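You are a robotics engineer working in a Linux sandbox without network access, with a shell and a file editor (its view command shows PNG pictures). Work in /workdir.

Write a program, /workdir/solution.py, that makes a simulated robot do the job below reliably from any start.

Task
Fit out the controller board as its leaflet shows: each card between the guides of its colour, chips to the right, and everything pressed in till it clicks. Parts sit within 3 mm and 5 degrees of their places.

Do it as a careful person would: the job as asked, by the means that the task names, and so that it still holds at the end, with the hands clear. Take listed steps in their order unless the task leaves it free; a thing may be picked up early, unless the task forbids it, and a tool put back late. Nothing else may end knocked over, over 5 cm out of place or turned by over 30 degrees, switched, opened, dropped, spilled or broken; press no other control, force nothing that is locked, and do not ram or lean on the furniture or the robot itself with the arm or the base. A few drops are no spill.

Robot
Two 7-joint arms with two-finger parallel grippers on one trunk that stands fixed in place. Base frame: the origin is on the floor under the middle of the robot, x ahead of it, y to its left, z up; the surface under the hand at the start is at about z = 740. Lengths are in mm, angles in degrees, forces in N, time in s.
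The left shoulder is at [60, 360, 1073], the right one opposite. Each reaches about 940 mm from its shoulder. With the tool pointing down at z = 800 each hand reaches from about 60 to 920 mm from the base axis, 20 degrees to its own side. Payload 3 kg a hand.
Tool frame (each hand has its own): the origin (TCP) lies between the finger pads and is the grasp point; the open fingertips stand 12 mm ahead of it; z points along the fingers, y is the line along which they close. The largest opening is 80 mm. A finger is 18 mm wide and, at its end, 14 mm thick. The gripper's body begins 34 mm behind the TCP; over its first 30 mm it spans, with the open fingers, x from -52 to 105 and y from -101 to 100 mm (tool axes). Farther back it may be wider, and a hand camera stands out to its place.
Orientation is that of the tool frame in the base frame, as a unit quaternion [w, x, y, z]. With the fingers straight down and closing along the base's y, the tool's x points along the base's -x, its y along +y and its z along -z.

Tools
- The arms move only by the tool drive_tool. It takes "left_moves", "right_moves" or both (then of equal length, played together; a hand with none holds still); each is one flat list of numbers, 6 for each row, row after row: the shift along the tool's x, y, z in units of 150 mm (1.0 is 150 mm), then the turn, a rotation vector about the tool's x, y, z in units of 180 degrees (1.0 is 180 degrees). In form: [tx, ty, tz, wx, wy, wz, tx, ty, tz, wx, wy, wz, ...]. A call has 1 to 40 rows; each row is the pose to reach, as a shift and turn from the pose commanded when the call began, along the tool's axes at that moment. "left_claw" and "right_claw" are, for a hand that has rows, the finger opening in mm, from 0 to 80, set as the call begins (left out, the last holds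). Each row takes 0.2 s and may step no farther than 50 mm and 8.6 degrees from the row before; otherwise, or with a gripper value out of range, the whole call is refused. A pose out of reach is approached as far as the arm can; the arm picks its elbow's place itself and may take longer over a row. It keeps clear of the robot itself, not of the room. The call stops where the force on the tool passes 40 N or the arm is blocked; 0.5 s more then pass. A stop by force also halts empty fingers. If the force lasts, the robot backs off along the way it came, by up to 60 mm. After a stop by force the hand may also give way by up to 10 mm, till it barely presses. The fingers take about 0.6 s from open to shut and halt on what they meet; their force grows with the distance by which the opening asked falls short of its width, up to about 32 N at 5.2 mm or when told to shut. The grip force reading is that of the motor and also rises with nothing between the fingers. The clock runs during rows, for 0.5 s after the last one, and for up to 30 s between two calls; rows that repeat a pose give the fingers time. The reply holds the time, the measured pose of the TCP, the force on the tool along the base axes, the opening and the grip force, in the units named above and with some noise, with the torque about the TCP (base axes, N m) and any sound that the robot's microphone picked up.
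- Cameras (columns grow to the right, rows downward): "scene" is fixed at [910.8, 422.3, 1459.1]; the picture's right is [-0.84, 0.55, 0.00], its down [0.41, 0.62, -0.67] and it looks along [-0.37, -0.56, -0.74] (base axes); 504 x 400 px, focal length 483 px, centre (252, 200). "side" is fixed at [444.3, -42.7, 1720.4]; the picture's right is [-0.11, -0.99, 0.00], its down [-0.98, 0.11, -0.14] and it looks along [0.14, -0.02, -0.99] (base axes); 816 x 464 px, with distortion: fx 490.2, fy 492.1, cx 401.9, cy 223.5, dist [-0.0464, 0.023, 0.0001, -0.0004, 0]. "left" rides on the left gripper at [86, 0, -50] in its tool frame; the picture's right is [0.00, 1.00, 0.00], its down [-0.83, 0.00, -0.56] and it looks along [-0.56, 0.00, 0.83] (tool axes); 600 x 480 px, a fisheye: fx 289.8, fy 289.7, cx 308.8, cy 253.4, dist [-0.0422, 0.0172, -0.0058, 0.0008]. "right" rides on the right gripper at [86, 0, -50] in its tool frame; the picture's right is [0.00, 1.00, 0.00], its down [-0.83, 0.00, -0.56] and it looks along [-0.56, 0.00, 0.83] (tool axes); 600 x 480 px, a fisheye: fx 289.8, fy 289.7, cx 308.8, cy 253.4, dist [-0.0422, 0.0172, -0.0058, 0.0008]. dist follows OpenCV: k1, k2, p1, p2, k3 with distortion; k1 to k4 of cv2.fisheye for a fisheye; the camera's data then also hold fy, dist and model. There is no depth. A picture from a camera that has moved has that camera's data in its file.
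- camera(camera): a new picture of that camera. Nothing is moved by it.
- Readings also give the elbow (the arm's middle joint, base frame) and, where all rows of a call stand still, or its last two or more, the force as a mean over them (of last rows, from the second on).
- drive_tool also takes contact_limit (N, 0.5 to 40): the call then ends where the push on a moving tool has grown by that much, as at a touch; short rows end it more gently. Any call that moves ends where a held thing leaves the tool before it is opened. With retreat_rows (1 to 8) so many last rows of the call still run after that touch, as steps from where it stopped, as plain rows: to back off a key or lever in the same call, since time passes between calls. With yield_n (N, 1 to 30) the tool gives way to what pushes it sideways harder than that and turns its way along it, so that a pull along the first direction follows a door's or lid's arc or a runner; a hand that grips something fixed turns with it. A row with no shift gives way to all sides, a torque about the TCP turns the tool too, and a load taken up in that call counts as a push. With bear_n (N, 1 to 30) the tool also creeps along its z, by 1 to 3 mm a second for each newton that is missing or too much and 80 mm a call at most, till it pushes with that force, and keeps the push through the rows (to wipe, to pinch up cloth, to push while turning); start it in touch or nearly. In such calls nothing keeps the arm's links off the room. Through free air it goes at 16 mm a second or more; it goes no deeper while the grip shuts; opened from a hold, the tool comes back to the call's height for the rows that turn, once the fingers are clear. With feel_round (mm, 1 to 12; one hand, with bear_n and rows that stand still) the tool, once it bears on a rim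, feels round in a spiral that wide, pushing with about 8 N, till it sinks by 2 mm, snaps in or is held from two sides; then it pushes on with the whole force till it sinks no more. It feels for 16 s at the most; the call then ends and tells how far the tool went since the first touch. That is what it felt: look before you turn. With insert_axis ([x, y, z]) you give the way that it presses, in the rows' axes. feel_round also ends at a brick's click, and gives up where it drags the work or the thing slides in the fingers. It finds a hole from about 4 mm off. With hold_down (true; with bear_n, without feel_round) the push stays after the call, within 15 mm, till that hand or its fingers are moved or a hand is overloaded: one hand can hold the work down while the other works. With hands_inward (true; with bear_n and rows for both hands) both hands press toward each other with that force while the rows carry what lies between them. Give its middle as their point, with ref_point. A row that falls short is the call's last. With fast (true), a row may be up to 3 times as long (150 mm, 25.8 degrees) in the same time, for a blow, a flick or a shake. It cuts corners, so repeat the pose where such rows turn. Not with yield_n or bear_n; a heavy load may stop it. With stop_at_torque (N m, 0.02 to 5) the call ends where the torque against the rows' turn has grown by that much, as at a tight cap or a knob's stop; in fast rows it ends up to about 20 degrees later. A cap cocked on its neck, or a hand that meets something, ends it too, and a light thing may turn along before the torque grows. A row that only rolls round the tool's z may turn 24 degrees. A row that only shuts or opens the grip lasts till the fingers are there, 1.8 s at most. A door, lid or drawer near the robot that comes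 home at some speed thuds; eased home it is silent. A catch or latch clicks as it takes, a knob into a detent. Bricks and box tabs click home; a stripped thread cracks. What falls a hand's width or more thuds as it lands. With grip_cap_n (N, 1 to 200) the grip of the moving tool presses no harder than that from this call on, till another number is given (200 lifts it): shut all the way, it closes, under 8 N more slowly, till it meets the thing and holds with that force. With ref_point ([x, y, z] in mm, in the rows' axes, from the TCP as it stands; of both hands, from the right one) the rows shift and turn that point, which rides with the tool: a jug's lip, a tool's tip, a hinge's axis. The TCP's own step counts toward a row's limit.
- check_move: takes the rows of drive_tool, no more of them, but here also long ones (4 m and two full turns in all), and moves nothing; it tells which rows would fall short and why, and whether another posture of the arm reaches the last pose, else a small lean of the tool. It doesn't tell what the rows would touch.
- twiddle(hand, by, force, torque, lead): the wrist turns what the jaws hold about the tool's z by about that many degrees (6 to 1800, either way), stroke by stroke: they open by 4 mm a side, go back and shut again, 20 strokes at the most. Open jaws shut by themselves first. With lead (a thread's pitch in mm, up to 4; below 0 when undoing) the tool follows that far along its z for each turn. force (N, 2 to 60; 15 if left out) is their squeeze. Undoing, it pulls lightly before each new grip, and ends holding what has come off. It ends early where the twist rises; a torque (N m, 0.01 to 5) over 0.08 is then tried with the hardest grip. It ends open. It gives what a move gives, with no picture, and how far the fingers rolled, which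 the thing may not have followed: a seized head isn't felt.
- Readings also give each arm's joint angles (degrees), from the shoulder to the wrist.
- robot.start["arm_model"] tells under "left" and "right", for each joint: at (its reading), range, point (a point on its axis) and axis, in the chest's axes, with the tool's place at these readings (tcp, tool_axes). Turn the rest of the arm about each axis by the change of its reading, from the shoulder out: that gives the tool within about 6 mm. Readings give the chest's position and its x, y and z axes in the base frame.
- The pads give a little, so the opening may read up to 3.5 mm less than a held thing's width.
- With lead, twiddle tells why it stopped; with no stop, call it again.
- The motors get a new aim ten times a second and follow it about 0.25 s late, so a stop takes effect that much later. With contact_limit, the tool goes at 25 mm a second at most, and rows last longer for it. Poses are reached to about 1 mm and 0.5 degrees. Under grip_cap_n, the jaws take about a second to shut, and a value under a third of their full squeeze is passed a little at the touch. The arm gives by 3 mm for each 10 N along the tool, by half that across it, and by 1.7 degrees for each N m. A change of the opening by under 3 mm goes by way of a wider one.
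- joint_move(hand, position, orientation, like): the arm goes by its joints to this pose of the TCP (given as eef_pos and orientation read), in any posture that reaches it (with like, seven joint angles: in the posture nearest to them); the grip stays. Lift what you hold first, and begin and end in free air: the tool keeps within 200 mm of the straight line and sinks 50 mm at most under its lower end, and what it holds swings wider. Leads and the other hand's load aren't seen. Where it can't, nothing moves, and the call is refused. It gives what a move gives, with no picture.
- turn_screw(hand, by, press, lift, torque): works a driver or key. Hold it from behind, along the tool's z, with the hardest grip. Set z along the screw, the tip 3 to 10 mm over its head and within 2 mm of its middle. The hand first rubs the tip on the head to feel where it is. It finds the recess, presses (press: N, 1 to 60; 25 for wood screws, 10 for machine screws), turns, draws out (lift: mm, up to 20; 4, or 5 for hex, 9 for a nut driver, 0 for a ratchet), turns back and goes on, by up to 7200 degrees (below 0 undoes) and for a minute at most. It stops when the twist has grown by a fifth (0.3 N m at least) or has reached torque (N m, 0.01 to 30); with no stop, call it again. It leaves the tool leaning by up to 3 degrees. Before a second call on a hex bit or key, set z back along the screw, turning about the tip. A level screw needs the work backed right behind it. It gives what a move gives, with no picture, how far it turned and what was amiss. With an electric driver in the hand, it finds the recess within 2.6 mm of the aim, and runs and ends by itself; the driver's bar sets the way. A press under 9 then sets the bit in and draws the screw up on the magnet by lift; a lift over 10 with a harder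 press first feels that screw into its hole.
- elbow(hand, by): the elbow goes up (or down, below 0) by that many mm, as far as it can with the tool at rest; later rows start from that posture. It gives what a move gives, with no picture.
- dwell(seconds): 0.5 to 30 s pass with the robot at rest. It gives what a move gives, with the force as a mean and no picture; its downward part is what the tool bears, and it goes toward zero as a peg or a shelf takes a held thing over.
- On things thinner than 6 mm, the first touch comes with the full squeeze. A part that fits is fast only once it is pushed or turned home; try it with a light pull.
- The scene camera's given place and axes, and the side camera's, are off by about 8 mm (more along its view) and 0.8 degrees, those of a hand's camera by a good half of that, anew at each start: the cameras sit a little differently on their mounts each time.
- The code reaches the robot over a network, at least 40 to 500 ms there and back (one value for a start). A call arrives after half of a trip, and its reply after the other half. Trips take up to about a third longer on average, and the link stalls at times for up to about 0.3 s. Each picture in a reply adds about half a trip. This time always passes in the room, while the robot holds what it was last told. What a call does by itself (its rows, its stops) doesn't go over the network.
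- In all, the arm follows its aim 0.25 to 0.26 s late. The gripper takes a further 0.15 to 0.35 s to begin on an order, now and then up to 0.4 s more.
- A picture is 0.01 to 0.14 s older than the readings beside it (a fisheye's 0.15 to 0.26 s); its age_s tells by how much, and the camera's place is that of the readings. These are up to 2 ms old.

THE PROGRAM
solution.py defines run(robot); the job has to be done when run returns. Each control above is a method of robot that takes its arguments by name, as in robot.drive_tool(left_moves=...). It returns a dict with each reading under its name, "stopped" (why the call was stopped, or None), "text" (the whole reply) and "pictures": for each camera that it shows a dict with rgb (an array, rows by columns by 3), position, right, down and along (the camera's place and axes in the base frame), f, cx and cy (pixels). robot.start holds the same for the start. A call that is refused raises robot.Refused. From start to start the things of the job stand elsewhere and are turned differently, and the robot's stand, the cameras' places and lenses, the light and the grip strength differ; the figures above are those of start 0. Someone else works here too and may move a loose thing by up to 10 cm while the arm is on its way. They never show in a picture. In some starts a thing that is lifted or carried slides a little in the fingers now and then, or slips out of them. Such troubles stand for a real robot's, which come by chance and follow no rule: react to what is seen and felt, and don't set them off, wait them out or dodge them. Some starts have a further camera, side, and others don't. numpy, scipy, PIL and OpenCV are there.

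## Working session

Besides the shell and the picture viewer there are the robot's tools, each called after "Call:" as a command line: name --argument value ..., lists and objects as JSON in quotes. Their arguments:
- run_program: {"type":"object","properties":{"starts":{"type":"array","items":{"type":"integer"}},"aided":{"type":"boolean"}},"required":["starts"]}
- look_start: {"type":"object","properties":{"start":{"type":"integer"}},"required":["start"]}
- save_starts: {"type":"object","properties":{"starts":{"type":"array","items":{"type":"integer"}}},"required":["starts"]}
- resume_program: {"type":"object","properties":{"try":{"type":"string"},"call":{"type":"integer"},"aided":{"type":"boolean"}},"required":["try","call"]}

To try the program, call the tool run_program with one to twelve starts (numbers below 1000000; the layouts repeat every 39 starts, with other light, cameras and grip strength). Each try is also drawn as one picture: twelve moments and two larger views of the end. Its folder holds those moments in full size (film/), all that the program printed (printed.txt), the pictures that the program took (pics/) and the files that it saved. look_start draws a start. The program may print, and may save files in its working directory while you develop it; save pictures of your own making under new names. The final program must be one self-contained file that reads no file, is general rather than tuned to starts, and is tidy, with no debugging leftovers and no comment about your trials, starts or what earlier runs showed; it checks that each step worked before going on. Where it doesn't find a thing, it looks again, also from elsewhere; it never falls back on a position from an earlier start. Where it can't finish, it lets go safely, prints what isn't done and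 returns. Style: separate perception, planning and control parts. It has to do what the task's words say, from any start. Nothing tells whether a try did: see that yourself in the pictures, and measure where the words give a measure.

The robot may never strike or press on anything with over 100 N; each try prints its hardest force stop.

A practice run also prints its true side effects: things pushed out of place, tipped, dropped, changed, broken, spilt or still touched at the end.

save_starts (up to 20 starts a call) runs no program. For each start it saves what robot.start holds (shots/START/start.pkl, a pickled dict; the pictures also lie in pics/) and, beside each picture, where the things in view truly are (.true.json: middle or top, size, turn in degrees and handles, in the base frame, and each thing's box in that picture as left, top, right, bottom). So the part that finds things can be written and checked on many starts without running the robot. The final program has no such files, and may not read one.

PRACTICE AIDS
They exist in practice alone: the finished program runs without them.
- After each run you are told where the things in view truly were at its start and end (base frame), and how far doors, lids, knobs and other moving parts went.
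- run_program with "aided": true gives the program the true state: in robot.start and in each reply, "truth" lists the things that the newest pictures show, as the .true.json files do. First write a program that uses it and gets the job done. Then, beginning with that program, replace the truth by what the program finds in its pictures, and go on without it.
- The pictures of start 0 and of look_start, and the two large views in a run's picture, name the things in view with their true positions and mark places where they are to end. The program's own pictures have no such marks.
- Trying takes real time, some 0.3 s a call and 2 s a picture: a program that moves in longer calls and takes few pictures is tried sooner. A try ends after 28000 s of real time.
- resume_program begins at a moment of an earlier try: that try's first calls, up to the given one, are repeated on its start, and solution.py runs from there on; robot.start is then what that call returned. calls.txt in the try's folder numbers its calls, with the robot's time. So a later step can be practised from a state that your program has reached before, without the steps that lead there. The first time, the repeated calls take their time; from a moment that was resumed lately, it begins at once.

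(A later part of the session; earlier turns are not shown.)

```bash
cd /workdir && cat src/f_calibrate.py src/g_scene.py
```

```text
PRINT_HEIGHT, PRINT_SCALE, PATCH = 12, 1.5, 10


def match_printing(views, board, reach):
    """The same marks of the board's printing in pairs of views: view numbers and rays in the cameras."""
    axes = [np.arange(-half, half, 1 / PRINT_SCALE) for half in (105, 200)]
    plane = carry(board, grid(*axes, [PRINT_HEIGHT])).reshape(len(axes[0]), -1, 3)
    reach, solids = int(reach * PRINT_SCALE), [SHAPES["board"].solids.at(board)]
    flats, bare = [], []
    for view in views:
        flats.append(view.colours(view.project(plane)).mean(-1))
        points = plane[2::5, 2::5].reshape(-1, 3)
        seen = view.cast(solids, unit(points - view.eye))[1] == CIRCUIT
        seen &= view.lens.shows(view.project(points)) & (np.linalg.norm(points - view.eye, axis=1) < 370)
        seen = cv2.resize(seen.reshape(plane[2::5, 2::5].shape[:2]).astype(np.float32), plane.shape[1::-1])
        bare.append(cv2.blur(seen, (2 * PATCH, 2 * PATCH)) > 0.8)
    matches = []
    for i, flat in enumerate(flats):
        marks = cv2.goodFeaturesToTrack(cv2.GaussianBlur(flat, (0, 0), 1), 40, 0.03, PATCH, blockSize=9,
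                                        mask=bare[i].astype(np.uint8))
        marks = [] if marks is None else marks[:, 0, ::-1].astype(int)
        for j in range(i):
            shared = [mark for mark in marks if bare[j][tuple(mark)]]
            if len(shared) < 4:
                continue
            likeness = [cv2.matchTemplate(window(flats[j], mark, PATCH + reach), window(flat, mark, PATCH),
                                          cv2.TM_CCOEFF_NORMED) for mark in shared]
            votes = cv2.GaussianBlur((np.clip(likeness, 0, 1) ** 6).sum(0), (0, 0), 2)
            common = np.array(np.unravel_index(votes.argmax(), votes.shape))
            for mark, scores in zip(shared, likeness):
                offset, score = summit(window(scores, common, 6))
                if score > 0.8:
                    moved = np.append((common - reach + offset) / PRINT_SCALE, 0) @ board[:3, :3].T
                    matches.append((i, j, *(unit(plane[tuple(mark)] + shift - views[k].eye) @ views[k].pose[:3, :3]
                                            for k, shift in ((i, 0), (j, moved)))))
    return [np.array(column) for column in zip(*matches)]


def window(image, centre, radius):
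    return cv2.getRectSubPix(image, (2 * radius + 1,) * 2, (float(centre[1]), float(centre[0])))


def summit(scores):
    """Where the highest score lies from the middle, between the pixels, and its value."""
    row, column = np.unravel_index(scores.argmax(), scores.shape)
    if min(row, column) == 0 or max(row, column) == len(scores) - 1:
        return np.zeros(2), 0
    before, top, after = (scores[[row + k, row], [column, column + k]] for k in (-1, 0, 1))
    return [row, column] + (after - before) / (2 * (2 * top - before - after) + 1e-9) - len(scores) // 2, top[0]


def calibrate(views, board, reach):
    """Correct the views' poses such that all agree on the printing.

    Returns how each hand's camera sits off its stated place, and the share of marks that agree.
    """
    matches = match_printing(views, board, reach)
    if not matches:
        return np.zeros((2, 6)), 0
    stated = np.array([view.stated for view in views])
    owner = [HANDS.index(view.camera) for view in views]

    def corrected(unknowns):
        changes = unknowns.reshape(-1, 6)
        return nudged(stated, changes[owner] + changes[2:])

    def gaps(unknowns):
        poses, ends = corrected(unknowns), []
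        for index, rays in zip(matches[:2], matches[2:]):
            eye, way = poses[index, :3, 3], np.einsum("nij,nj->ni", poses[index, :3, :3], rays)
            ends.append(eye + way * (TABLE + PRINT_HEIGHT - eye[:, 2:]) / way[:, 2:])
        return (ends[0] - ends[1])[:, :2].ravel()

    sigma = np.array([4, 4, 8, 0.6, 0.6, 0.6] * 2 + [0.15, 0.15, 0.15, 0.04, 0.04, 0.04] * len(views))
    unknowns = np.zeros(len(sigma))
    for scale in (8, 3, 1, 0.5, 0.3):
        gap = gaps(unknowns)
        rates = np.transpose([gaps(unknowns + step) - gap for step in np.eye(len(sigma)) * 1e-3]) / 1e-3
        unknowns += robust_step(rates, -gap, 2 / scale / (1 + (gap / scale) ** 2), unknowns, sigma, scale)
    for view, pose in zip(views, corrected(unknowns)):
        view.pose = pose
    return unknowns[:12].reshape(2, 6), np.mean(np.abs(gaps(unknowns)) < 0.5)
@dataclass(eq=False)
class Thing:
    """A thing and what is known of it. Its pose is None while it is lost or in a hand."""
    kind: str
    pose: np.ndarray = None
    last_seen: np.ndarray = None
    held: bool = False
    step: int = None
    seated: bool = False

    @property
    def shape(self):
        return SHAPES[self.kind]

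    @property
    def place(self):
        return carry(self.pose, self.shape.body)

    def lose(self, place=None):
        self.last_seen = self.place if place is None else place
        self.pose, self.held, self.step, self.seated = None, False, None, False


class Scene:
    """All that the robot knows of the bench."""

    def __init__(self, start):
        self.errors = np.zeros((2, 6))
        self.first_views = [View(picture, name, read_pose(start, name) if name in HANDS else None, 80)
                            for name, picture in start["pictures"].items()]
        self.table_colours = {view.camera: view.table_colour for view in self.first_views}
        self.board, self.leaflet, self.block, self.stand = map(Thing, ("board", "leaflet", "block", "stand"))
        self.parts = [Thing(kind) for kind, _ in STEPS]

    def view(self, picture, hand, tool, opening):
        view = View(picture, hand, tool, opening, self.table_colours[hand])
        view.pose = nudged(view.stated, self.errors[HANDS.index(hand)])
        return view

    def loose(self):
        """The things that may move, those that are easiest to tell apart first."""
        return [self.stand, self.block] + sorted(self.parts, key=lambda part: part.kind == "relay")

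    def lost(self):
        return [thing for thing in self.loose() if thing.pose is None and not thing.held]

    def socket(self, step):
        return self.board.pose @ STEPS[step][1]

    def slots(self, kind):
        """The stand or block that can hold such a part upright, and the part's poses in its slots."""
        if "card" in kind and self.stand.pose is not None:
            chips_right = yawed((0, 0, 0), 0 if self.stand.pose[1, 1] > 0 else 180)
            return self.stand, [frame((0, y, SLOT_FLOOR)) @ chips_right @ CARD_LEAN for y in STAND_SLOTS]
        if kind == "fuse" and self.block.pose is not None:
            return self.block, [frame((0, y, SLOT_FLOOR)) for y in BLOCK_SLOTS]
        return None, []

    def surroundings(self):
        """The walls of the corner that the bench stands in, and the next workplace on the left."""
        if self.board.pose is None:
            return [box("unknown", (400, 2000), (0, 300), (1050, 0)).at(frame(TABLE * EZ))]
        solids = [box("unknown", (2000, 400), (0, 1300), (0, -745)), box("unknown", (400, 2000), (0, 1300), (520, 0)),
                  box("unknown", (800, 400), (0, 60), (0, 660)), box("unknown", (800, 2000), (0, 0.2), (-840, 0)),
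                  box("unknown", (200, 600), (0, 297), (100, 620)).at(frame(90 * EX) @ LEAFLET_LEAN)]
        if self.leaflet.pose is None:
            solids.append(box("unknown", (2, 700), (0, 297)).at(frame(90 * EX) @ LEAFLET_LEAN))
        return [group.at(frame(self.board.pose[:3, 3])) for group in solids]

    def solids(self, *without):
        things = [self.board, self.leaflet] + self.loose()
        return self.surroundings() + [thing.shape.solids.at(thing.pose) for thing in things
                                      if thing.pose is not None and thing not in without]

    def guess_board(self, views):
        for view in views:
            view.paint([], anew=True)
        poses = frame(grid(np.arange(500, 1000, 25), np.arange(-300, 300, 25), [TABLE]))
        self.board.pose = search(views, SHAPES["board's rim"], poses, np.array([15, 15, 0, 0, 0, 2]))[0]

    def measure_board(self, views):
        """Calibrate the hands' cameras on the board, and place it and its leaflet; tells whether that worked."""
        for reach in (16, 4):
            self.errors, quality = calibrate(views, self.board.pose, reach)
            for view in views:
                view.paint([], anew=True)
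            pose = search(views, SHAPES["board's rim"], self.board.pose[None], np.array([8, 8, 0, 0, 0, 2]))[0]
            self.board.pose = refine(views, self.board.shape, pose, [], 5 * ON_TABLE, stages=((4, 4), (3, 0), (2, 0)))
        for view in views:
            view.paint([self.board.shape.solids.at(self.board.pose)])
        poses = self.board.pose @ frame(grid(np.arange(85, 160, 8), np.arange(-150, 200, 20), [0]))
        self.leaflet.pose = search(views, SHAPES["leaflet's foot"], poses, np.array([4, 12, 0, 0, 0, 1.5]))[0]
        gain = agreement(views, self.board.shape, self.board.pose, self.surroundings())[0]
        return quality > 0.4 and gain > 0.3

    def seek(self, views, nearby=False):
        """Find the lost things in the views, all over the bench or only near where they were."""
        for view in views:
            view.paint(self.solids(), anew=True)
        found = []
        for thing in self.lost():
            corners = self.board.pose[:2, 3] + [(-440, -540), (270, 440)]
            if nearby and thing.last_seen is not None:
                corners = np.clip(thing.last_seen[:2] + [[-170], [170]], *corners)
            thing.pose = self.find_in_slots(views, thing)
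            if thing.pose is None:
                thing.pose = self.find(views, thing, *corners)
            if thing.pose is not None:
                found.append(thing)
                for view in views:
                    view.paint([thing.shape.solids.at(thing.pose)])
        for thing in found:
            self.measure(nearest_views(views, thing.place + 15 * EZ) or views, thing)
            self.note_socket(thing)

    def find_in_slots(self, views, thing):
        holder, slots = self.slots(thing.kind)
        if not slots:
            return None
        views, others, shape = nearest_views(views, holder.place + 80 * EZ), self.solids(), thing.shape
        slots = holder.pose @ np.array(slots)
        support = votes(views, shape.colour, carry(slots, shape.body + grid((-8, 0, 8), (-3, 3), [4]))) if views else 0
        if np.max(support) < 0.2:
            return None
        pose = search(views, shape, slots[None, support.mean(1).argmax()], np.array([2, 2, 0, 0, 0, 0]), rounds=3)[0]
        pose = refine(views, shape, pose, others, 2 * IN_SLOT)
        return pose if agreement(views, shape, pose, others)[0] > (0.25 if holder is self.stand else 0.6) else None

    def find(self, views, thing, low, high):
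        """The best fit at the places whose colour suggests the thing, or None."""
        layers = [(TABLE + 4, TABLE + 38), (TABLE + 38, TABLE + 66), (TABLE + 70, TABLE + 95)]
        others, best, most = self.solids(), None, 0.3
        for bottom, top in layers:
            for place in candidates(views, thing.shape, (*low, bottom), (*high, top)):
                pose, gain = fit_at(views, thing.shape, place, others)
                if gain > most and not join(others).contains(carry(pose, thing.shape.body)):
                    best, most = pose, gain
                if most > (0.5 if thing.shape.turns > 1 else 0.4):
                    return best
        return best

    def measure(self, views, thing):
        """Refine a thing's pose now that its neighbours are known; a card may turn out to face the other way."""
        shape, others, sigma = thing.shape, self.solids(thing), 2 * freedom(thing.shape, thing.pose)
        poses = [thing.pose, thing.pose @ yawed((0, 0, 0), 180)][:1 + ("card" in thing.kind)]
        poses = [refine(views, shape, pose, others, sigma, stages=((4, 3), (2, 0), (2, 0))) for pose in poses]
        thing.pose = best_of(views, shape, poses, others, [1.03, 1][:len(poses)])[0]

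    def note_socket(self, thing):
        """Mark a part that stands in a socket of its kind."""
        for step, (kind, _) in enumerate(STEPS):
            offs = difference(self.socket(step), thing.pose @ thing.shape.spins)
            within = np.abs(offs) < [3, 3, min(thing.shape.entry - 1, 20), 8, 8, 10]
            if kind == thing.kind and within.all(1).any():
                thing.step = step

    def review(self, view, target=None):
        """Lose what a new view doesn't show in its place, and refine the target; tells whether all is there."""
        gone = []
        for thing in self.loose():
            if thing.pose is None or thing.seated or np.linalg.norm(thing.place - view.eye) > 330:
                continue
            pose, gain, area = thing.pose, *agreement([view], thing.shape, thing.pose, self.solids(thing))
            if thing is target and area > 40:
                pose, gain = self.track(view, thing)
            in_full = view.lens.shows(view.project(carry(pose, thing.shape.corners))).all()
            if (gain < 0.1 and area > 40) if thing is target else (gain < -0.1 and area > 150 and in_full):
                gone.append(thing)
            thing.pose = pose
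        for thing in gone:
            thing.lose()
        return not gone

    def track(self, view, thing):
        """A thing's pose in one view, and its gain, which is -1 if it has clearly moved."""
        shape, others, sigma = thing.shape, self.solids(thing), freedom(thing.shape, thing.pose)
        view.paint(others, anew=True)
        moved = search([view], shape, thing.pose[None], np.array([5, 5, 0, 0, 0, 6 * (shape.turns < 3)]))[0]
        poses = [refine([view], shape, pose, others, sigma, stages=((3, 3), (2, 0), (2, 0)))
                 for pose in (thing.pose, moved)]
        pose, gain = best_of([view], shape, poses, others, (1.1, 1))
        return pose, gain if np.linalg.norm(carry(pose, shape.body) - thing.place) < 5 else -1

    def slide(self, view, shape, tool, grip, first_down):
        """How far a held part has slid sideways of the plumb line, along the tool's axes.

        It slides with gravity, as that pulled when the part was taken or as it pulls now.
        """
        edges, down = Edges(view, shape, tool @ inverse(grip), self.solids(), 28), -tool[2, :3]
        if not edges.enough:
            return np.zeros(3)
        amounts, rates = grid(*[np.arange(0, 8.5, 0.35)] * 2), edges.rates(tool).T
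        slides = amounts @ [first_down, down] * [1, 0, 1]
        play = grid((-0.4, 0, 0.4), (-0.5, 0, 0.5), (-0.4, 0, 0.4), [0], (-1.5, 0, 1.5), [0]) @ rates
        support = np.max([edges.support(slides @ rates[:3] + offsets) for offsets in play], 0)
        best = slides[(support - 0.15 * amounts.sum(1) - 0.5 * (amounts > 0).sum(1)).argmax()]
        return (best - best @ down * down) * [1, 0, 1]

    def heights(self, views):
        """How far each part in a socket stands above its place; NaN where the views show that it isn't there."""
        heights = {}
        for part in [part for part in self.parts if part.step is not None]:
            shape, others, socket = part.shape, self.solids(part), self.socket(part.step)
            poses = [refine(views, shape, shifted(socket, rise * EZ), others, 0.3 * IN_SLOT + [0, 0, 3, 0, 0, 0])
                     for rise in (0, 7)]
            pose, gain = best_of(views, shape, poses, others, (1.02, 1))
            heights[part] = np.nan if gain < -0.1 else pose[2, 3] - socket[2, 3]
        return heights
```

```bash
cd /workdir && cat src/k_motion.py src/l_plan.py
```

```text
# ======================================================================================
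# Planning
# ======================================================================================

MARGINS = (12, 8, 5, 3, 2, 1)
MARGIN_COSTS = np.array([0, 0.2, 0.6, 1.4, 3, 6, np.inf])
SAFE_HEIGHT = TABLE + 110
DOWN = np.diag([-1.0, 1, -1])


class Kinematics:
    """Joint angles to tool poses and back, for many poses at once."""

    def __init__(self, start, hand):
        model = start["arm_model"][hand]
        chest = frame(start["chest position"], np.transpose(start["chest axes"]))
        self.axes = unit(np.array(model["axis"]) @ chest[:3, :3].T)
        self.points = carry(chest, np.array(model["point"], float))
        self.tool = chest @ frame(model["tcp"], np.transpose(model["tool_axes"]))
        self.at = np.array(model["at"])
        self.low, self.high = np.transpose(model["range"]) + [[6], [-6]]
        self.cross = np.cross(np.eye(3), self.axes[:, None])
        self.shoulder = self.points[0]
        self.side = np.sign(self.shoulder[1])

    def forward(self, joints):
        """The tool's poses, and a point on and the direction of each joint's axis."""
        angles = np.radians(joints - self.at)[..., None, None]
        turns = np.eye(3) + np.sin(angles) * self.cross + (1 - np.cos(angles)) * (self.cross @ self.cross)
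        steps = frame(self.points - (turns @ self.points[..., None])[..., 0], turns)
        links = [steps[..., 0, :, :]]
        for i in range(1, 7):
            links.append(links[-1] @ steps[..., i, :, :])
        links = np.stack(links, -3)
        points = (links[..., :3, :3] @ self.points[..., None])[..., 0] + links[..., :3, 3]
        return links[..., -1, :, :] @ self.tool, points, (links[..., :3, :3] @ self.axes[..., None])[..., 0]

    def solve(self, poses, seeds, rounds=25):
        """Joint angles near the seeds that reach the poses, and whether they do."""
        joints = np.clip(seeds, self.low, self.high)
        ease = np.array([1, 1, 0.15, 1, 1, 1, 1])
        for _ in range(rounds):
            tool, points, axes = self.forward(joints)
            twist = np.cross(tool[:, :3, :3], poses[:, :3, :3], axis=1).sum(2) / 2
            facing = np.einsum("nij,nij->n", tool[:, :3, :3], poses[:, :3, :3]) > 1
            twist = np.where(facing[:, None], twist, unit(twist))
            error = np.hstack([(poses[:, :3, 3] - tool[:, :3, 3]) / 300, twist])
            if np.abs(error).max() < 2e-4:
                break
            jacobian = np.concatenate([np.cross(axes, tool[:, None, :3, 3] - points) / 300, axes], 2)
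            weighted = jacobian * ease[:, None]
            damping = (1e-4 + 0.05 * (error ** 2).sum(1))[:, None, None] * np.eye(6)
            step = weighted @ np.linalg.solve(np.swapaxes(jacobian, 1, 2) @ weighted + damping, error[..., None])
            joints = np.clip(joints + np.clip(np.degrees(step[..., 0]), -30, 30), self.low, self.high)
        return joints, np.abs(error).max(1) < 1e-3

    def seeds(self, poses, swivel):
        """A posture with the elbow up, turned toward each pose."""
        wrist = poses[:, :3, 3] - 207 * poses[:, :3, 2] - self.shoulder
        bearing = np.degrees(np.arctan2(wrist[:, 1], wrist[:, 0]))
        joints = np.tile([0.0, 30, swivel, 100, 0, 50, 0], (len(poses), 1))
        joints[:, 0] = bearing * self.axes[0, 2] - swivel * 0.7
        tool, _, axes = self.forward(joints)
        a, b = tool[:, :3, :2], poses[:, :3, :2]
        sine = np.einsum("nij,ni->n", np.cross(a, b, axis=1), axes[:, 6])
        roll = np.degrees(np.arctan2(sine, np.einsum("nij,nij->n", a, b)))
        middle = (self.low[6] + self.high[6]) / 2
        joints[:, 6] = (roll - middle + 180) % 360 - 180 + middle
        return joints

    def stretch(self, poses):
        """The least distance from shoulder to wrist that each pose needs."""
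        axis = poses[..., :3, 2]
        offset = poses[..., :3, 3] - 207 * axis - self.shoulder
        along = (offset * axis).sum(-1)
        return np.hypot(along, np.linalg.norm(offset - along[..., None] * axis, axis=-1) - 88)

    def bulk(self, joints):
        """Points on the skin of the elbow, the forearm and the wrist."""
        tool, points, _ = self.forward(joints)
        elbow, wrist = points[:, 3], points[:, 4]
        balls = ((elbow, 128), (0.6 * elbow + 0.4 * wrist, 105), (0.25 * elbow + 0.75 * wrist, 105), (wrist, 75),
                 (carry(tool, -190 * EZ), 65))
        ways = unit(grid((-1, 0, 1), (-1, 0, 1), (-1, 0)))
        return np.concatenate([centre[:, None] + radius * ways for centre, radius in balls], 1)


class Terrain:
    """The height of everything as seen from above, grown sideways by each of the margins."""

    CORNER, SIZE = np.array([100, -900]), np.array([1200, 1600])

    def __init__(self, groups):
        height = np.full(self.SIZE, TABLE, np.float32)
        solids = join(groups)
        for pose, half, is_round in zip(solids.pose, solids.half, solids.round):
            if half.min() > 0.3:
                self.stamp(height, pose, np.maximum(half, 3), is_round)
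        self.height, self.levels = height, {}
        for margin in range(1, MARGINS[0] + 1):
            shape = cv2.MORPH_RECT if margin % 5 in (2, 4) else cv2.MORPH_CROSS
            height = cv2.dilate(height, cv2.getStructuringElement(shape, (3, 3)))
            if margin in MARGINS:
                self.levels[margin] = height.ravel()

    def stamp(self, height, pose, half, is_round):
        extent = np.abs(pose[:3, :3]) @ half
        low, high = (np.clip(np.rint(pose[:2, 3] + side * (extent[:2] + 1)) - self.CORNER, 0, self.SIZE).astype(int)
                     for side in (-1, 1))
        patch, top = height[low[0]:high[0], low[1]:high[1]], pose[2, 3] + extent[2]
        if patch.size > 1e5 and pose[2, 2] > 0.999:
            np.maximum(patch, top, out=patch)
        elif patch.size:
            above = grid(np.arange(low[0], high[0]), np.arange(low[1], high[1]), [top + 1]) + [*self.CORNER, 0]
            drop = pierce(carry(inverse(pose), above), -pose[2, :3], half, is_round)
            np.maximum(patch, (top + 1 - drop).reshape(patch.shape), out=patch)

    def cells(self, points):
        x, y = (np.clip(points[..., k] + (0.5 - self.CORNER[k]).item(), 0, self.SIZE[k] - 1).astype(np.int32)
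                for k in (0, 1))
        return x * self.SIZE[1].item() + y

    def room(self, points, skim=False):
        """For each set of points, the index of the widest margin that it keeps.

        Points that skim may come close to what is right under them.
        """
        cells, heights = self.cells(points).ravel(), points[..., 2].ravel()
        tight = np.flatnonzero(heights < self.levels[MARGINS[0]][cells] + MARGINS[0])
        rank = np.zeros(len(points), int)
        for margin in MARGINS:
            tight = tight[heights[tight] < self.levels[margin][cells[tight]] + (0.7 if skim else margin)]
            rank[np.unique(tight // points.shape[1])] += 1
        return rank

    def room_at(self, poses, points, skim=False):
        """The same for points that are carried to each of the poses."""
        poses, points = poses.astype(np.float32), points.astype(np.float32)
        return np.concatenate([self.room(carry(poses[k:k + 400], points), skim) for k in range(0, len(poses) + 1, 400)])

    def free_spots(self, low, high, count=3):
        """Places between two corners with much bare table around them."""
        room = cv2.distanceTransform((self.height < TABLE + 1).astype(np.uint8), cv2.DIST_L2, 5)
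        places = grid(np.arange(low[0], high[0], 10), np.arange(low[1], high[1], 10))
        room = np.minimum(room.ravel()[self.cells(places)], 125)
        score = np.where(room > 40, room - 0.1 * np.linalg.norm(places - places.mean(0), axis=1), -np.inf)
        spots = []
        while len(spots) < count and score.max() > -np.inf:
            spots.append(places[score.argmax()])
            score[np.linalg.norm(places - spots[-1], axis=1) < 150] = -np.inf
        return spots


def hand_skin():
    """Points on the shut fingers, and on the rest of the hand with some room to spare."""
    fingers, rest = hand_solids(0.02)
    tips = np.unique(fingers.lattice(6, skin=True)[0].round(2), axis=0)
    fine, coarse = (rest.lattice(step, inset=-1.5, skin=True)[0] for step in (8, 16))
    return tips, np.vstack([fine[fine[:, 2] > -53], coarse[coarse[:, 2] <= -53]])


FINGER_SKIN, HAND_SKIN = hand_skin()


def finger_skin(opening):
    return FINGER_SKIN + np.outer(np.sign(FINGER_SKIN[:, 1]), EY * opening / 2)


class Router:
    """Postures and joint paths of one arm that keep clear of the terrain."""

    def __init__(self, arm, terrain, opening=0.0, load=np.zeros((0, 3))):
        self.arm, self.terrain = arm, terrain
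        self.skin = np.vstack([finger_skin(opening), load, HAND_SKIN])

    def postures(self, poses, rise=0):
        """Joint angles for each pose, from which the tool can also rise, and what they cost."""
        joints, costs = np.zeros((len(poses), 7)), np.full(len(poses), np.inf)
        for swivel, penalty in ((0, 0), (-30, 0.3), (30, 0.5), (-60, 0.8), (-90, 1.2)):
            rows = np.flatnonzero((costs > penalty + 0.5) & (self.arm.stretch(poses) < 717))
            if not len(rows):
                break
            low, reached = self.arm.solve(poses[rows], self.arm.seeds(poses[rows], swivel))
            high, risen = self.arm.solve(shifted(poses[rows], rise * EZ), low)
            free = self.terrain.room(np.hstack([self.arm.bulk(low), self.arm.bulk(high)])) == 0
            bent = np.clip(1.5 - np.abs(low[:, 5]) / 15, 0, 2) + np.clip(np.abs(low[:, 4]) / 40 - 1.5, 0, 2)
            cost = np.where(reached & risen & free & (np.abs(high - low).max(1) < 45), penalty + bent, np.inf)
            better = cost < costs[rows]
            joints[rows[better]], costs[rows[better]] = low[better], cost[better]
        return joints, costs

    def follow(self, joints, pose):
        """The posture at a pose near the given one, or None."""
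        found, reached = self.arm.solve(pose[None], joints[None])
        return found[0] if reached[0] else None

    def pose(self, joints):
        return self.arm.forward(joints)[0]

    def rise(self, poses):
        """How far the hand and its load have to rise to be over all that may stand on the table."""
        return SAFE_HEIGHT - poses[..., 2, 3] - (poses[..., 2, :3] @ self.skin.T).min(-1)

    def approach(self, pose):
        """From how high above a pose the hand has to move with care."""
        rises = np.arange(10, 101, 5)
        return rises[self.terrain.room_at(shifted(pose, np.outer(rises, EZ)), self.skin).clip(1).argmin()]

    def room(self, path):
        return np.maximum(self.terrain.room_at(self.pose(path), self.skin), self.terrain.room(self.arm.bulk(path)))

    def is_free(self, start, goal):
        path = np.linspace(start, goal, int(np.abs(goal - start).max() / 1.5) + 3)
        rank, rise = self.room(path), self.rise(self.pose(path))
        return rank.max() <= max(1, rank[0], rank[-1]) and rank[1:-1].max() < len(MARGINS) \
            and rise.max() <= max(12, rise[0] + 1, rise[-1] + 1)

    def bow(self, start, goal):
        """How far the tool strays from the straight line, and how far it sinks under its lower end."""
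        places = self.pose(np.linspace(start, goal, 9))[:, :3, 3]
        stray = np.linalg.norm(np.cross(places - places[0], unit(places[-1] - places[0])), axis=1).max()
        return stray, places[[0, -1], 2].min() - places[:, 2].min()

    def straight(self, start, pose, tolerance):
        """Postures along a straight line to the pose, or None."""
        goal = self.follow(start, pose)
        if goal is None or self.bow(start, goal)[0] <= tolerance:
            return None if goal is None else [goal]
        here = self.pose(start)
        first = self.straight(start, nudged(here, difference(here, pose) / 2), tolerance)
        second = first and self.straight(first[-1], pose, tolerance)
        return second and first + second

    def split(self, start, goal):
        stray, sink = self.bow(start, goal)
        if stray < 150 and sink < 35 and np.abs(goal - start).max() < 140:
            return [goal]
        return self.split(start, (start + goal) / 2) + self.split((start + goal) / 2, goal)

    def route(self, start, goal):
        """Postures that lead from start to goal, over higher ground where need be, or None."""
        def raised(joints, rise):
            higher = self.follow(joints, shifted(self.pose(joints), rise * EZ)) if rise else None
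            return [] if higher is None else [higher]

        middle = (start + goal) / 2
        tucked = np.array([middle[0], -15, 0, 120, 0, 70, middle[6]])
        rises = sorted(itertools.product((0, 50, 110, 190), repeat=2), key=lambda pair: sum(pair) + 60 * all(pair))
        for via, (first, last) in itertools.product(([], [tucked]), rises):
            stops = [start] + raised(start, first) + via + raised(goal, last) + [goal]
            if all(self.is_free(a, b) for a, b in zip(stops, stops[1:])):
                return [joints for a, b in zip(stops, stops[1:]) for joints in self.split(a, b)]
        return None


def viewpoints(mount, target, distance, yaw, pitch):
    """Poses of the tool that aim its camera at the target, from the one asked for to easier ones."""
    poses = []
    for farther, lean, share in ((0, 0, 1), (25, 0, 1), (0, 15, 1), (30, 15, 1), (30, 25, 1), (30, 25, 0.7),
                                 (70, 30, 0.5)):
        rotation = turn(-lean * EY) @ turn(share * yaw * EZ) @ turn(pitch * EY) @ DOWN
        poses.append(frame(target - rotation @ (mount[:3, 3] + (distance + farther) * mount[:3, 2]), rotation))
    return np.array(poses)
PAD = grid(np.arange(-8.5, 9), [0], np.arange(-9.5, 12))
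# How much wider than a part the fingers may be opened beside it, and what that costs.
GAPS = ((14, 0), (9, 0.4), (6, 1.2), (3.5, 3))
TRANSFER_COST, PRESS_COST = 4, 2.5
# The range of y in which each hand keeps clear of the other arm when that is parked.
DOMAINS = {"right": (-np.inf, 250), "left": (-200, np.inf)}


def pinches(shape):
    """The ways to close the fingers on a shape: a frame whose y is that way, the half sizes in it, and a cost."""
    sideways = yawed(shape.body, np.arange(0, max(360 // shape.turns, 90), 90))
    ways = [(way, np.abs(shape.half @ way[:3, :3]), abs(way[0, 1]) * max(shape.body[2] - 40, 0) / 12)
            for way in sideways]
    endways = frame(shape.height / 2 * EZ, np.transpose([[EY, EZ, EX], [-EY, -EZ, EX]], (0, 2, 1)))
    return ways + [(way, np.array([shape.half[1], shape.height / 2, shape.half[0]]), 2) for way in endways
                   if shape.height < 60]


@lru_cache(None)
def grasps_of(shape):
    """Ways to hold a shape, but for its symmetry: the tool's poses in its frame, and what each costs."""
    poses, costs = [], []
    for (way, half, penalty), pitch in itertools.product(pinches(shape), range(-180, 180, 5)):
        endways, rotation = abs(way[2, 1]) > 0.5, turn(pitch * EY) @ DOWN
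        if endways and abs(pitch - 90) > 15 and (shape.turns > 2 or pitch < 0):
            continue
        pad, side = PAD @ rotation.T, -1 if rotation[0, 2] < 0 else 1
        across = np.append(side * (half[0] - 1.5 - (side * pad[:, 0]).max() - 2.5 * np.arange(-4, 10)), 0)
        places = grid(across, [0], np.arange(half[2] + 8, -half[2] - 9, -2.5))
        face, scale = ((3.5, 1, half[2]), 2.2) if shape.turns > 2 and not endways else (half, 1)
        touching = (np.abs(places[:, None] + pad) < face).all(-1)
        count = touching.sum(1) + 1e-6
        on_pad = touching @ PAD / count[:, None]
        off_centre = np.abs(places[:, 0] + on_pad @ rotation[0])
        shallow = (np.abs(places - 11 * rotation[:, 2]) > half).any(1)
        cost = (180 / scale / count - 0.6).clip(0) + 0.15 * off_centre + 0.04 * (np.abs(on_pad[:, 0]) + half[1])
        for k in np.flatnonzero((scale * count > 45) & (off_centre < 6) & (on_pad[:, 2] > 0.9) & shallow):
            tool = way @ frame(places[k], rotation)
            x, y, z = carry(inverse(tool), shape.skin).T
            between = y[(np.abs(x) < 8) & (z < 10.5) & (z > -9)]
            if z.min() > -28 and np.abs(y[(np.abs(x) < 11) & (z < 14)]).max() < half[1] + 0.2 \
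                    and (not endways or (len(between) and np.ptp(between) > 2 * half[1] - 0.5)):
                poses.append(tool)
                costs.append(cost[k] + penalty)
    return np.array(poses), np.array(costs)


def width_at(shape, grips):
    """How wide the shape is between the fingers."""
    return 2 * np.append(shape.half[:2], shape.height / 2)[np.abs(grips[..., :3, 1]).argmax(-1)]


@dataclass(eq=False)
class Stop:
    """A place where a part can be let go: on the "table", in a "slot", or "loosely" or "home" in its socket.

    Its depth is how far the part then reaches into the hole.
    """
    way: str
    pose: np.ndarray
    depth: float = 0
    holder: Thing = None

    @property
    def final(self):
        return self.way in ("loosely", "home")


@dataclass
class Transfer:
    """One hand takes a part with one grip and lets it go at a stop, where it is to have the target's pose."""
    hand: str
    grip: np.ndarray
    opening: float
    stop: Stop
    target: np.ndarray
    release: float
    cost: float


def socket_stops(shape, socket):
    loosely = [Stop("loosely", shifted(socket, (shape.entry - 3) * EZ), 3)] if shape.entry < 20 else []
    return [Stop("home", socket, shape.entry)] + loosely


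class Planner:
    """Finds the cheapest chain of transfers that takes a part to one of its goals."""

    def __init__(self, arms, solids, shape, failures=(), held=None):
        """Failures are pairs of a hand and a tool's pose to be avoided; held is the hand and grip that have it."""
        self.terrain, self.shape, self.failures, self.held = Terrain(solids), shape, failures, held
        self.routers = [Router(arms[name], self.terrain) for name in HANDS]
        self.grips, self.grip_costs = grasps_of(shape)
        if held:
            self.grips, self.grip_costs = np.vstack([self.grips, [held[1]]]), np.append(self.grip_costs, 0)
        self.widths = width_at(shape, self.grips).round()
        self.families = np.unique(self.grips[:, :3, :3].round(3) + 0, axis=0, return_inverse=True)[1].ravel()
        self.ratings = {}

    def clearance_costs(self, tools, widths, ease):
        """What the hand's closeness to other things costs at each pose, and the best opening there."""
        costs, openings = np.full(len(tools), np.inf), np.zeros(len(tools))
        tilt, slant = np.degrees(np.arccos((-tools[:, 2, 2]).clip(-1, 1))), np.abs(tools[:, 2, 1])
        rows = np.flatnonzero((tilt < 62) & (slant < 0.42) & (tools[:, 2, 3] > TABLE + 12))
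        body = MARGIN_COSTS[self.terrain.room_at(tools[rows], HAND_SKIN)]
        rows, body = rows[body < np.inf], body[body < np.inf]
        for width, (gap, penalty) in itertools.product(np.unique(widths), GAPS):
            some = rows[(widths[rows] == width) & (costs[rows] > penalty * ease[rows])]
            fingers = finger_skin(min(width + gap, 80))
            cost = MARGIN_COSTS[self.terrain.room_at(tools[some], fingers, skim=True)] + penalty * ease[some]
            openings[some[cost < costs[some]]] = width + gap
            costs[some] = np.minimum(costs[some], cost)
        costs[rows] += body + (tilt[rows] / 50) ** 2 + 8 * slant[rows]
        return costs, openings

    def reach_costs(self, tools, families, clearance):
        """What each pose costs each arm; one posture is sought for each family of like poses."""
        costs = np.full((len(HANDS), len(tools)), np.inf)
        for cost, name, router in zip(costs, HANDS, self.routers):
            stretch, (low, high) = router.arm.stretch(tools), DOMAINS[name]
            rows = np.flatnonzero((clearance < np.inf) & (stretch < 712) & (low < tools[:, 1, 3])
                                  & (tools[:, 1, 3] < high))
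            rows = rows[np.argsort(clearance[rows])]
            _, first, family = np.unique(families[rows], return_index=True, return_inverse=True)
            cost[rows] = router.postures(tools[rows[first]], 110)[1][family] + (stretch[rows] - 690).clip(0) / 15
            for _, failed in filter(lambda failure: failure[0] == name, self.failures):
                cost[rows] += 4 * (np.linalg.norm(difference(failed, tools[rows]), axis=1) < 22)
        return costs

    def rate(self, stops):
        """For each stop, hand and grip: the cost, and the part's spin and the opening that go with it."""
        new = [stop for stop in stops if stop not in self.ratings]
        if new:
            tools = np.array([stop.pose for stop in new])[:, None, None] @ self.shape.spins[:, None] @ self.grips
            layout, tools = tools.shape[:3], tools.reshape(-1, 4, 4)
            stop, spin, grip = np.indices(layout).reshape(3, -1)
            ease = np.array([0.4 if stop.final else 1 for stop in new])
            clearance, openings = self.clearance_costs(tools, self.widths[grip], ease[stop])
            families = np.ravel_multi_index((stop, spin, self.families[grip]), layout)
            costs = (clearance + self.reach_costs(tools, families, clearance)).reshape(-1, *layout)
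            for stop, cost, opening in zip(new, costs.swapaxes(0, 1), openings.reshape(layout)):
                self.ratings[stop] = cost.min(1), cost.argmin(1), opening
        return np.array([self.ratings[stop][0] for stop in stops])

    def choice(self, stop, hand, grip):
        _, spins, openings = self.ratings[stop]
        return self.shape.spins[spins[hand, grip]], openings[spins[hand, grip], grip]

    def chain(self, start, goals, between):
        """The first transfer of the cheapest chain, or None. With no start, the part is in a hand."""
        stops = goals + between
        rates = self.rate(stops)
        to_go = np.array([PRESS_COST * (stop.way == "loosely") for stop in goals] + [np.inf] * len(between))
        for _ in range(4):
            holding = (rates + to_go[:, None, None]).min(0) + self.grip_costs + TRANSFER_COST
            to_go[len(goals):] = (rates[len(goals):] + holding).min((1, 2))
        if start:
            totals = self.rate([start])[0] + holding
            hand, grip = np.unravel_index(totals.argmin(), totals.shape)
            cost, (spin, opening) = totals[hand, grip], self.choice(start, hand, grip)
        else:
            hand, grip = HANDS.index(self.held[0]), -1
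            cost, spin, opening = holding[hand, grip], np.eye(4), 0
        if cost == np.inf:
            return None
        stop = stops[(rates[:, hand, grip] + to_go).argmin()]
        last_spin, release = self.choice(stop, hand, grip)
        return Transfer(HANDS[hand], spin @ self.grips[grip], opening, stop, stop.pose @ last_spin @ inverse(spin),
                        release, cost)

    def table_stops(self, spots, rests):
        return [Stop("table", self.shape.resting(rest, spot, yaw)) for spot in spots for rest in rests
                for yaw in range(0, 360 // self.shape.turns if abs(rest[2, 2]) > 0.9 else 360, 45)]

    def plan(self, pose, goals, slots, spots):
        """The next transfer for a part, by way of slots and spots on the table where that is better."""
        start, between, best = None if self.held else Stop("table", pose), [], None
        if start and self.rate([start]).min() == np.inf:
            return None
        rests = self.shape.rests[[rest[2, 2] > -0.9 and abs(rest[2, 0]) < 0.9 for rest in self.shape.rests]]
        for more, bound in (([], 3), (slots, 4.5), (self.table_stops(spots, rests), np.inf)):
            between += more
            best = self.chain(start, goals, between)
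            if best and best.cost < bound * TRANSFER_COST:
                break
        return best

    def press(self, pose):
        """The hand and the tool's pose with which shut fingers best touch the top of the part, or None."""
        leans = [0 * EX] + [angle * axis for angle in (-35, -25, -15, 15, 25, 35) for axis in (EX, EY)]
        rotations = (turn(np.outer(np.arange(0, 360, 15), EZ))[:, None] @ turn(leans) @ DOWN).reshape(-1, 3, 3)
        lowest = -np.sign(rotations[:, 2].round(3)) * [9, 14, 12]
        tools = frame(carry(pose, self.shape.height * EZ), rotations) @ frame(-lowest)
        clearance = (MARGIN_COSTS[self.terrain.room_at(tools, np.vstack([FINGER_SKIN, HAND_SKIN]))]
                     + 12 * (1 + rotations[:, 2, 2]))
        costs = clearance + self.reach_costs(tools, np.arange(len(tools)), clearance)
        hand, best = np.unravel_index(costs.argmin(), costs.shape)
        return (HANDS[hand], tools[best]) if costs.min() < np.inf else None
```

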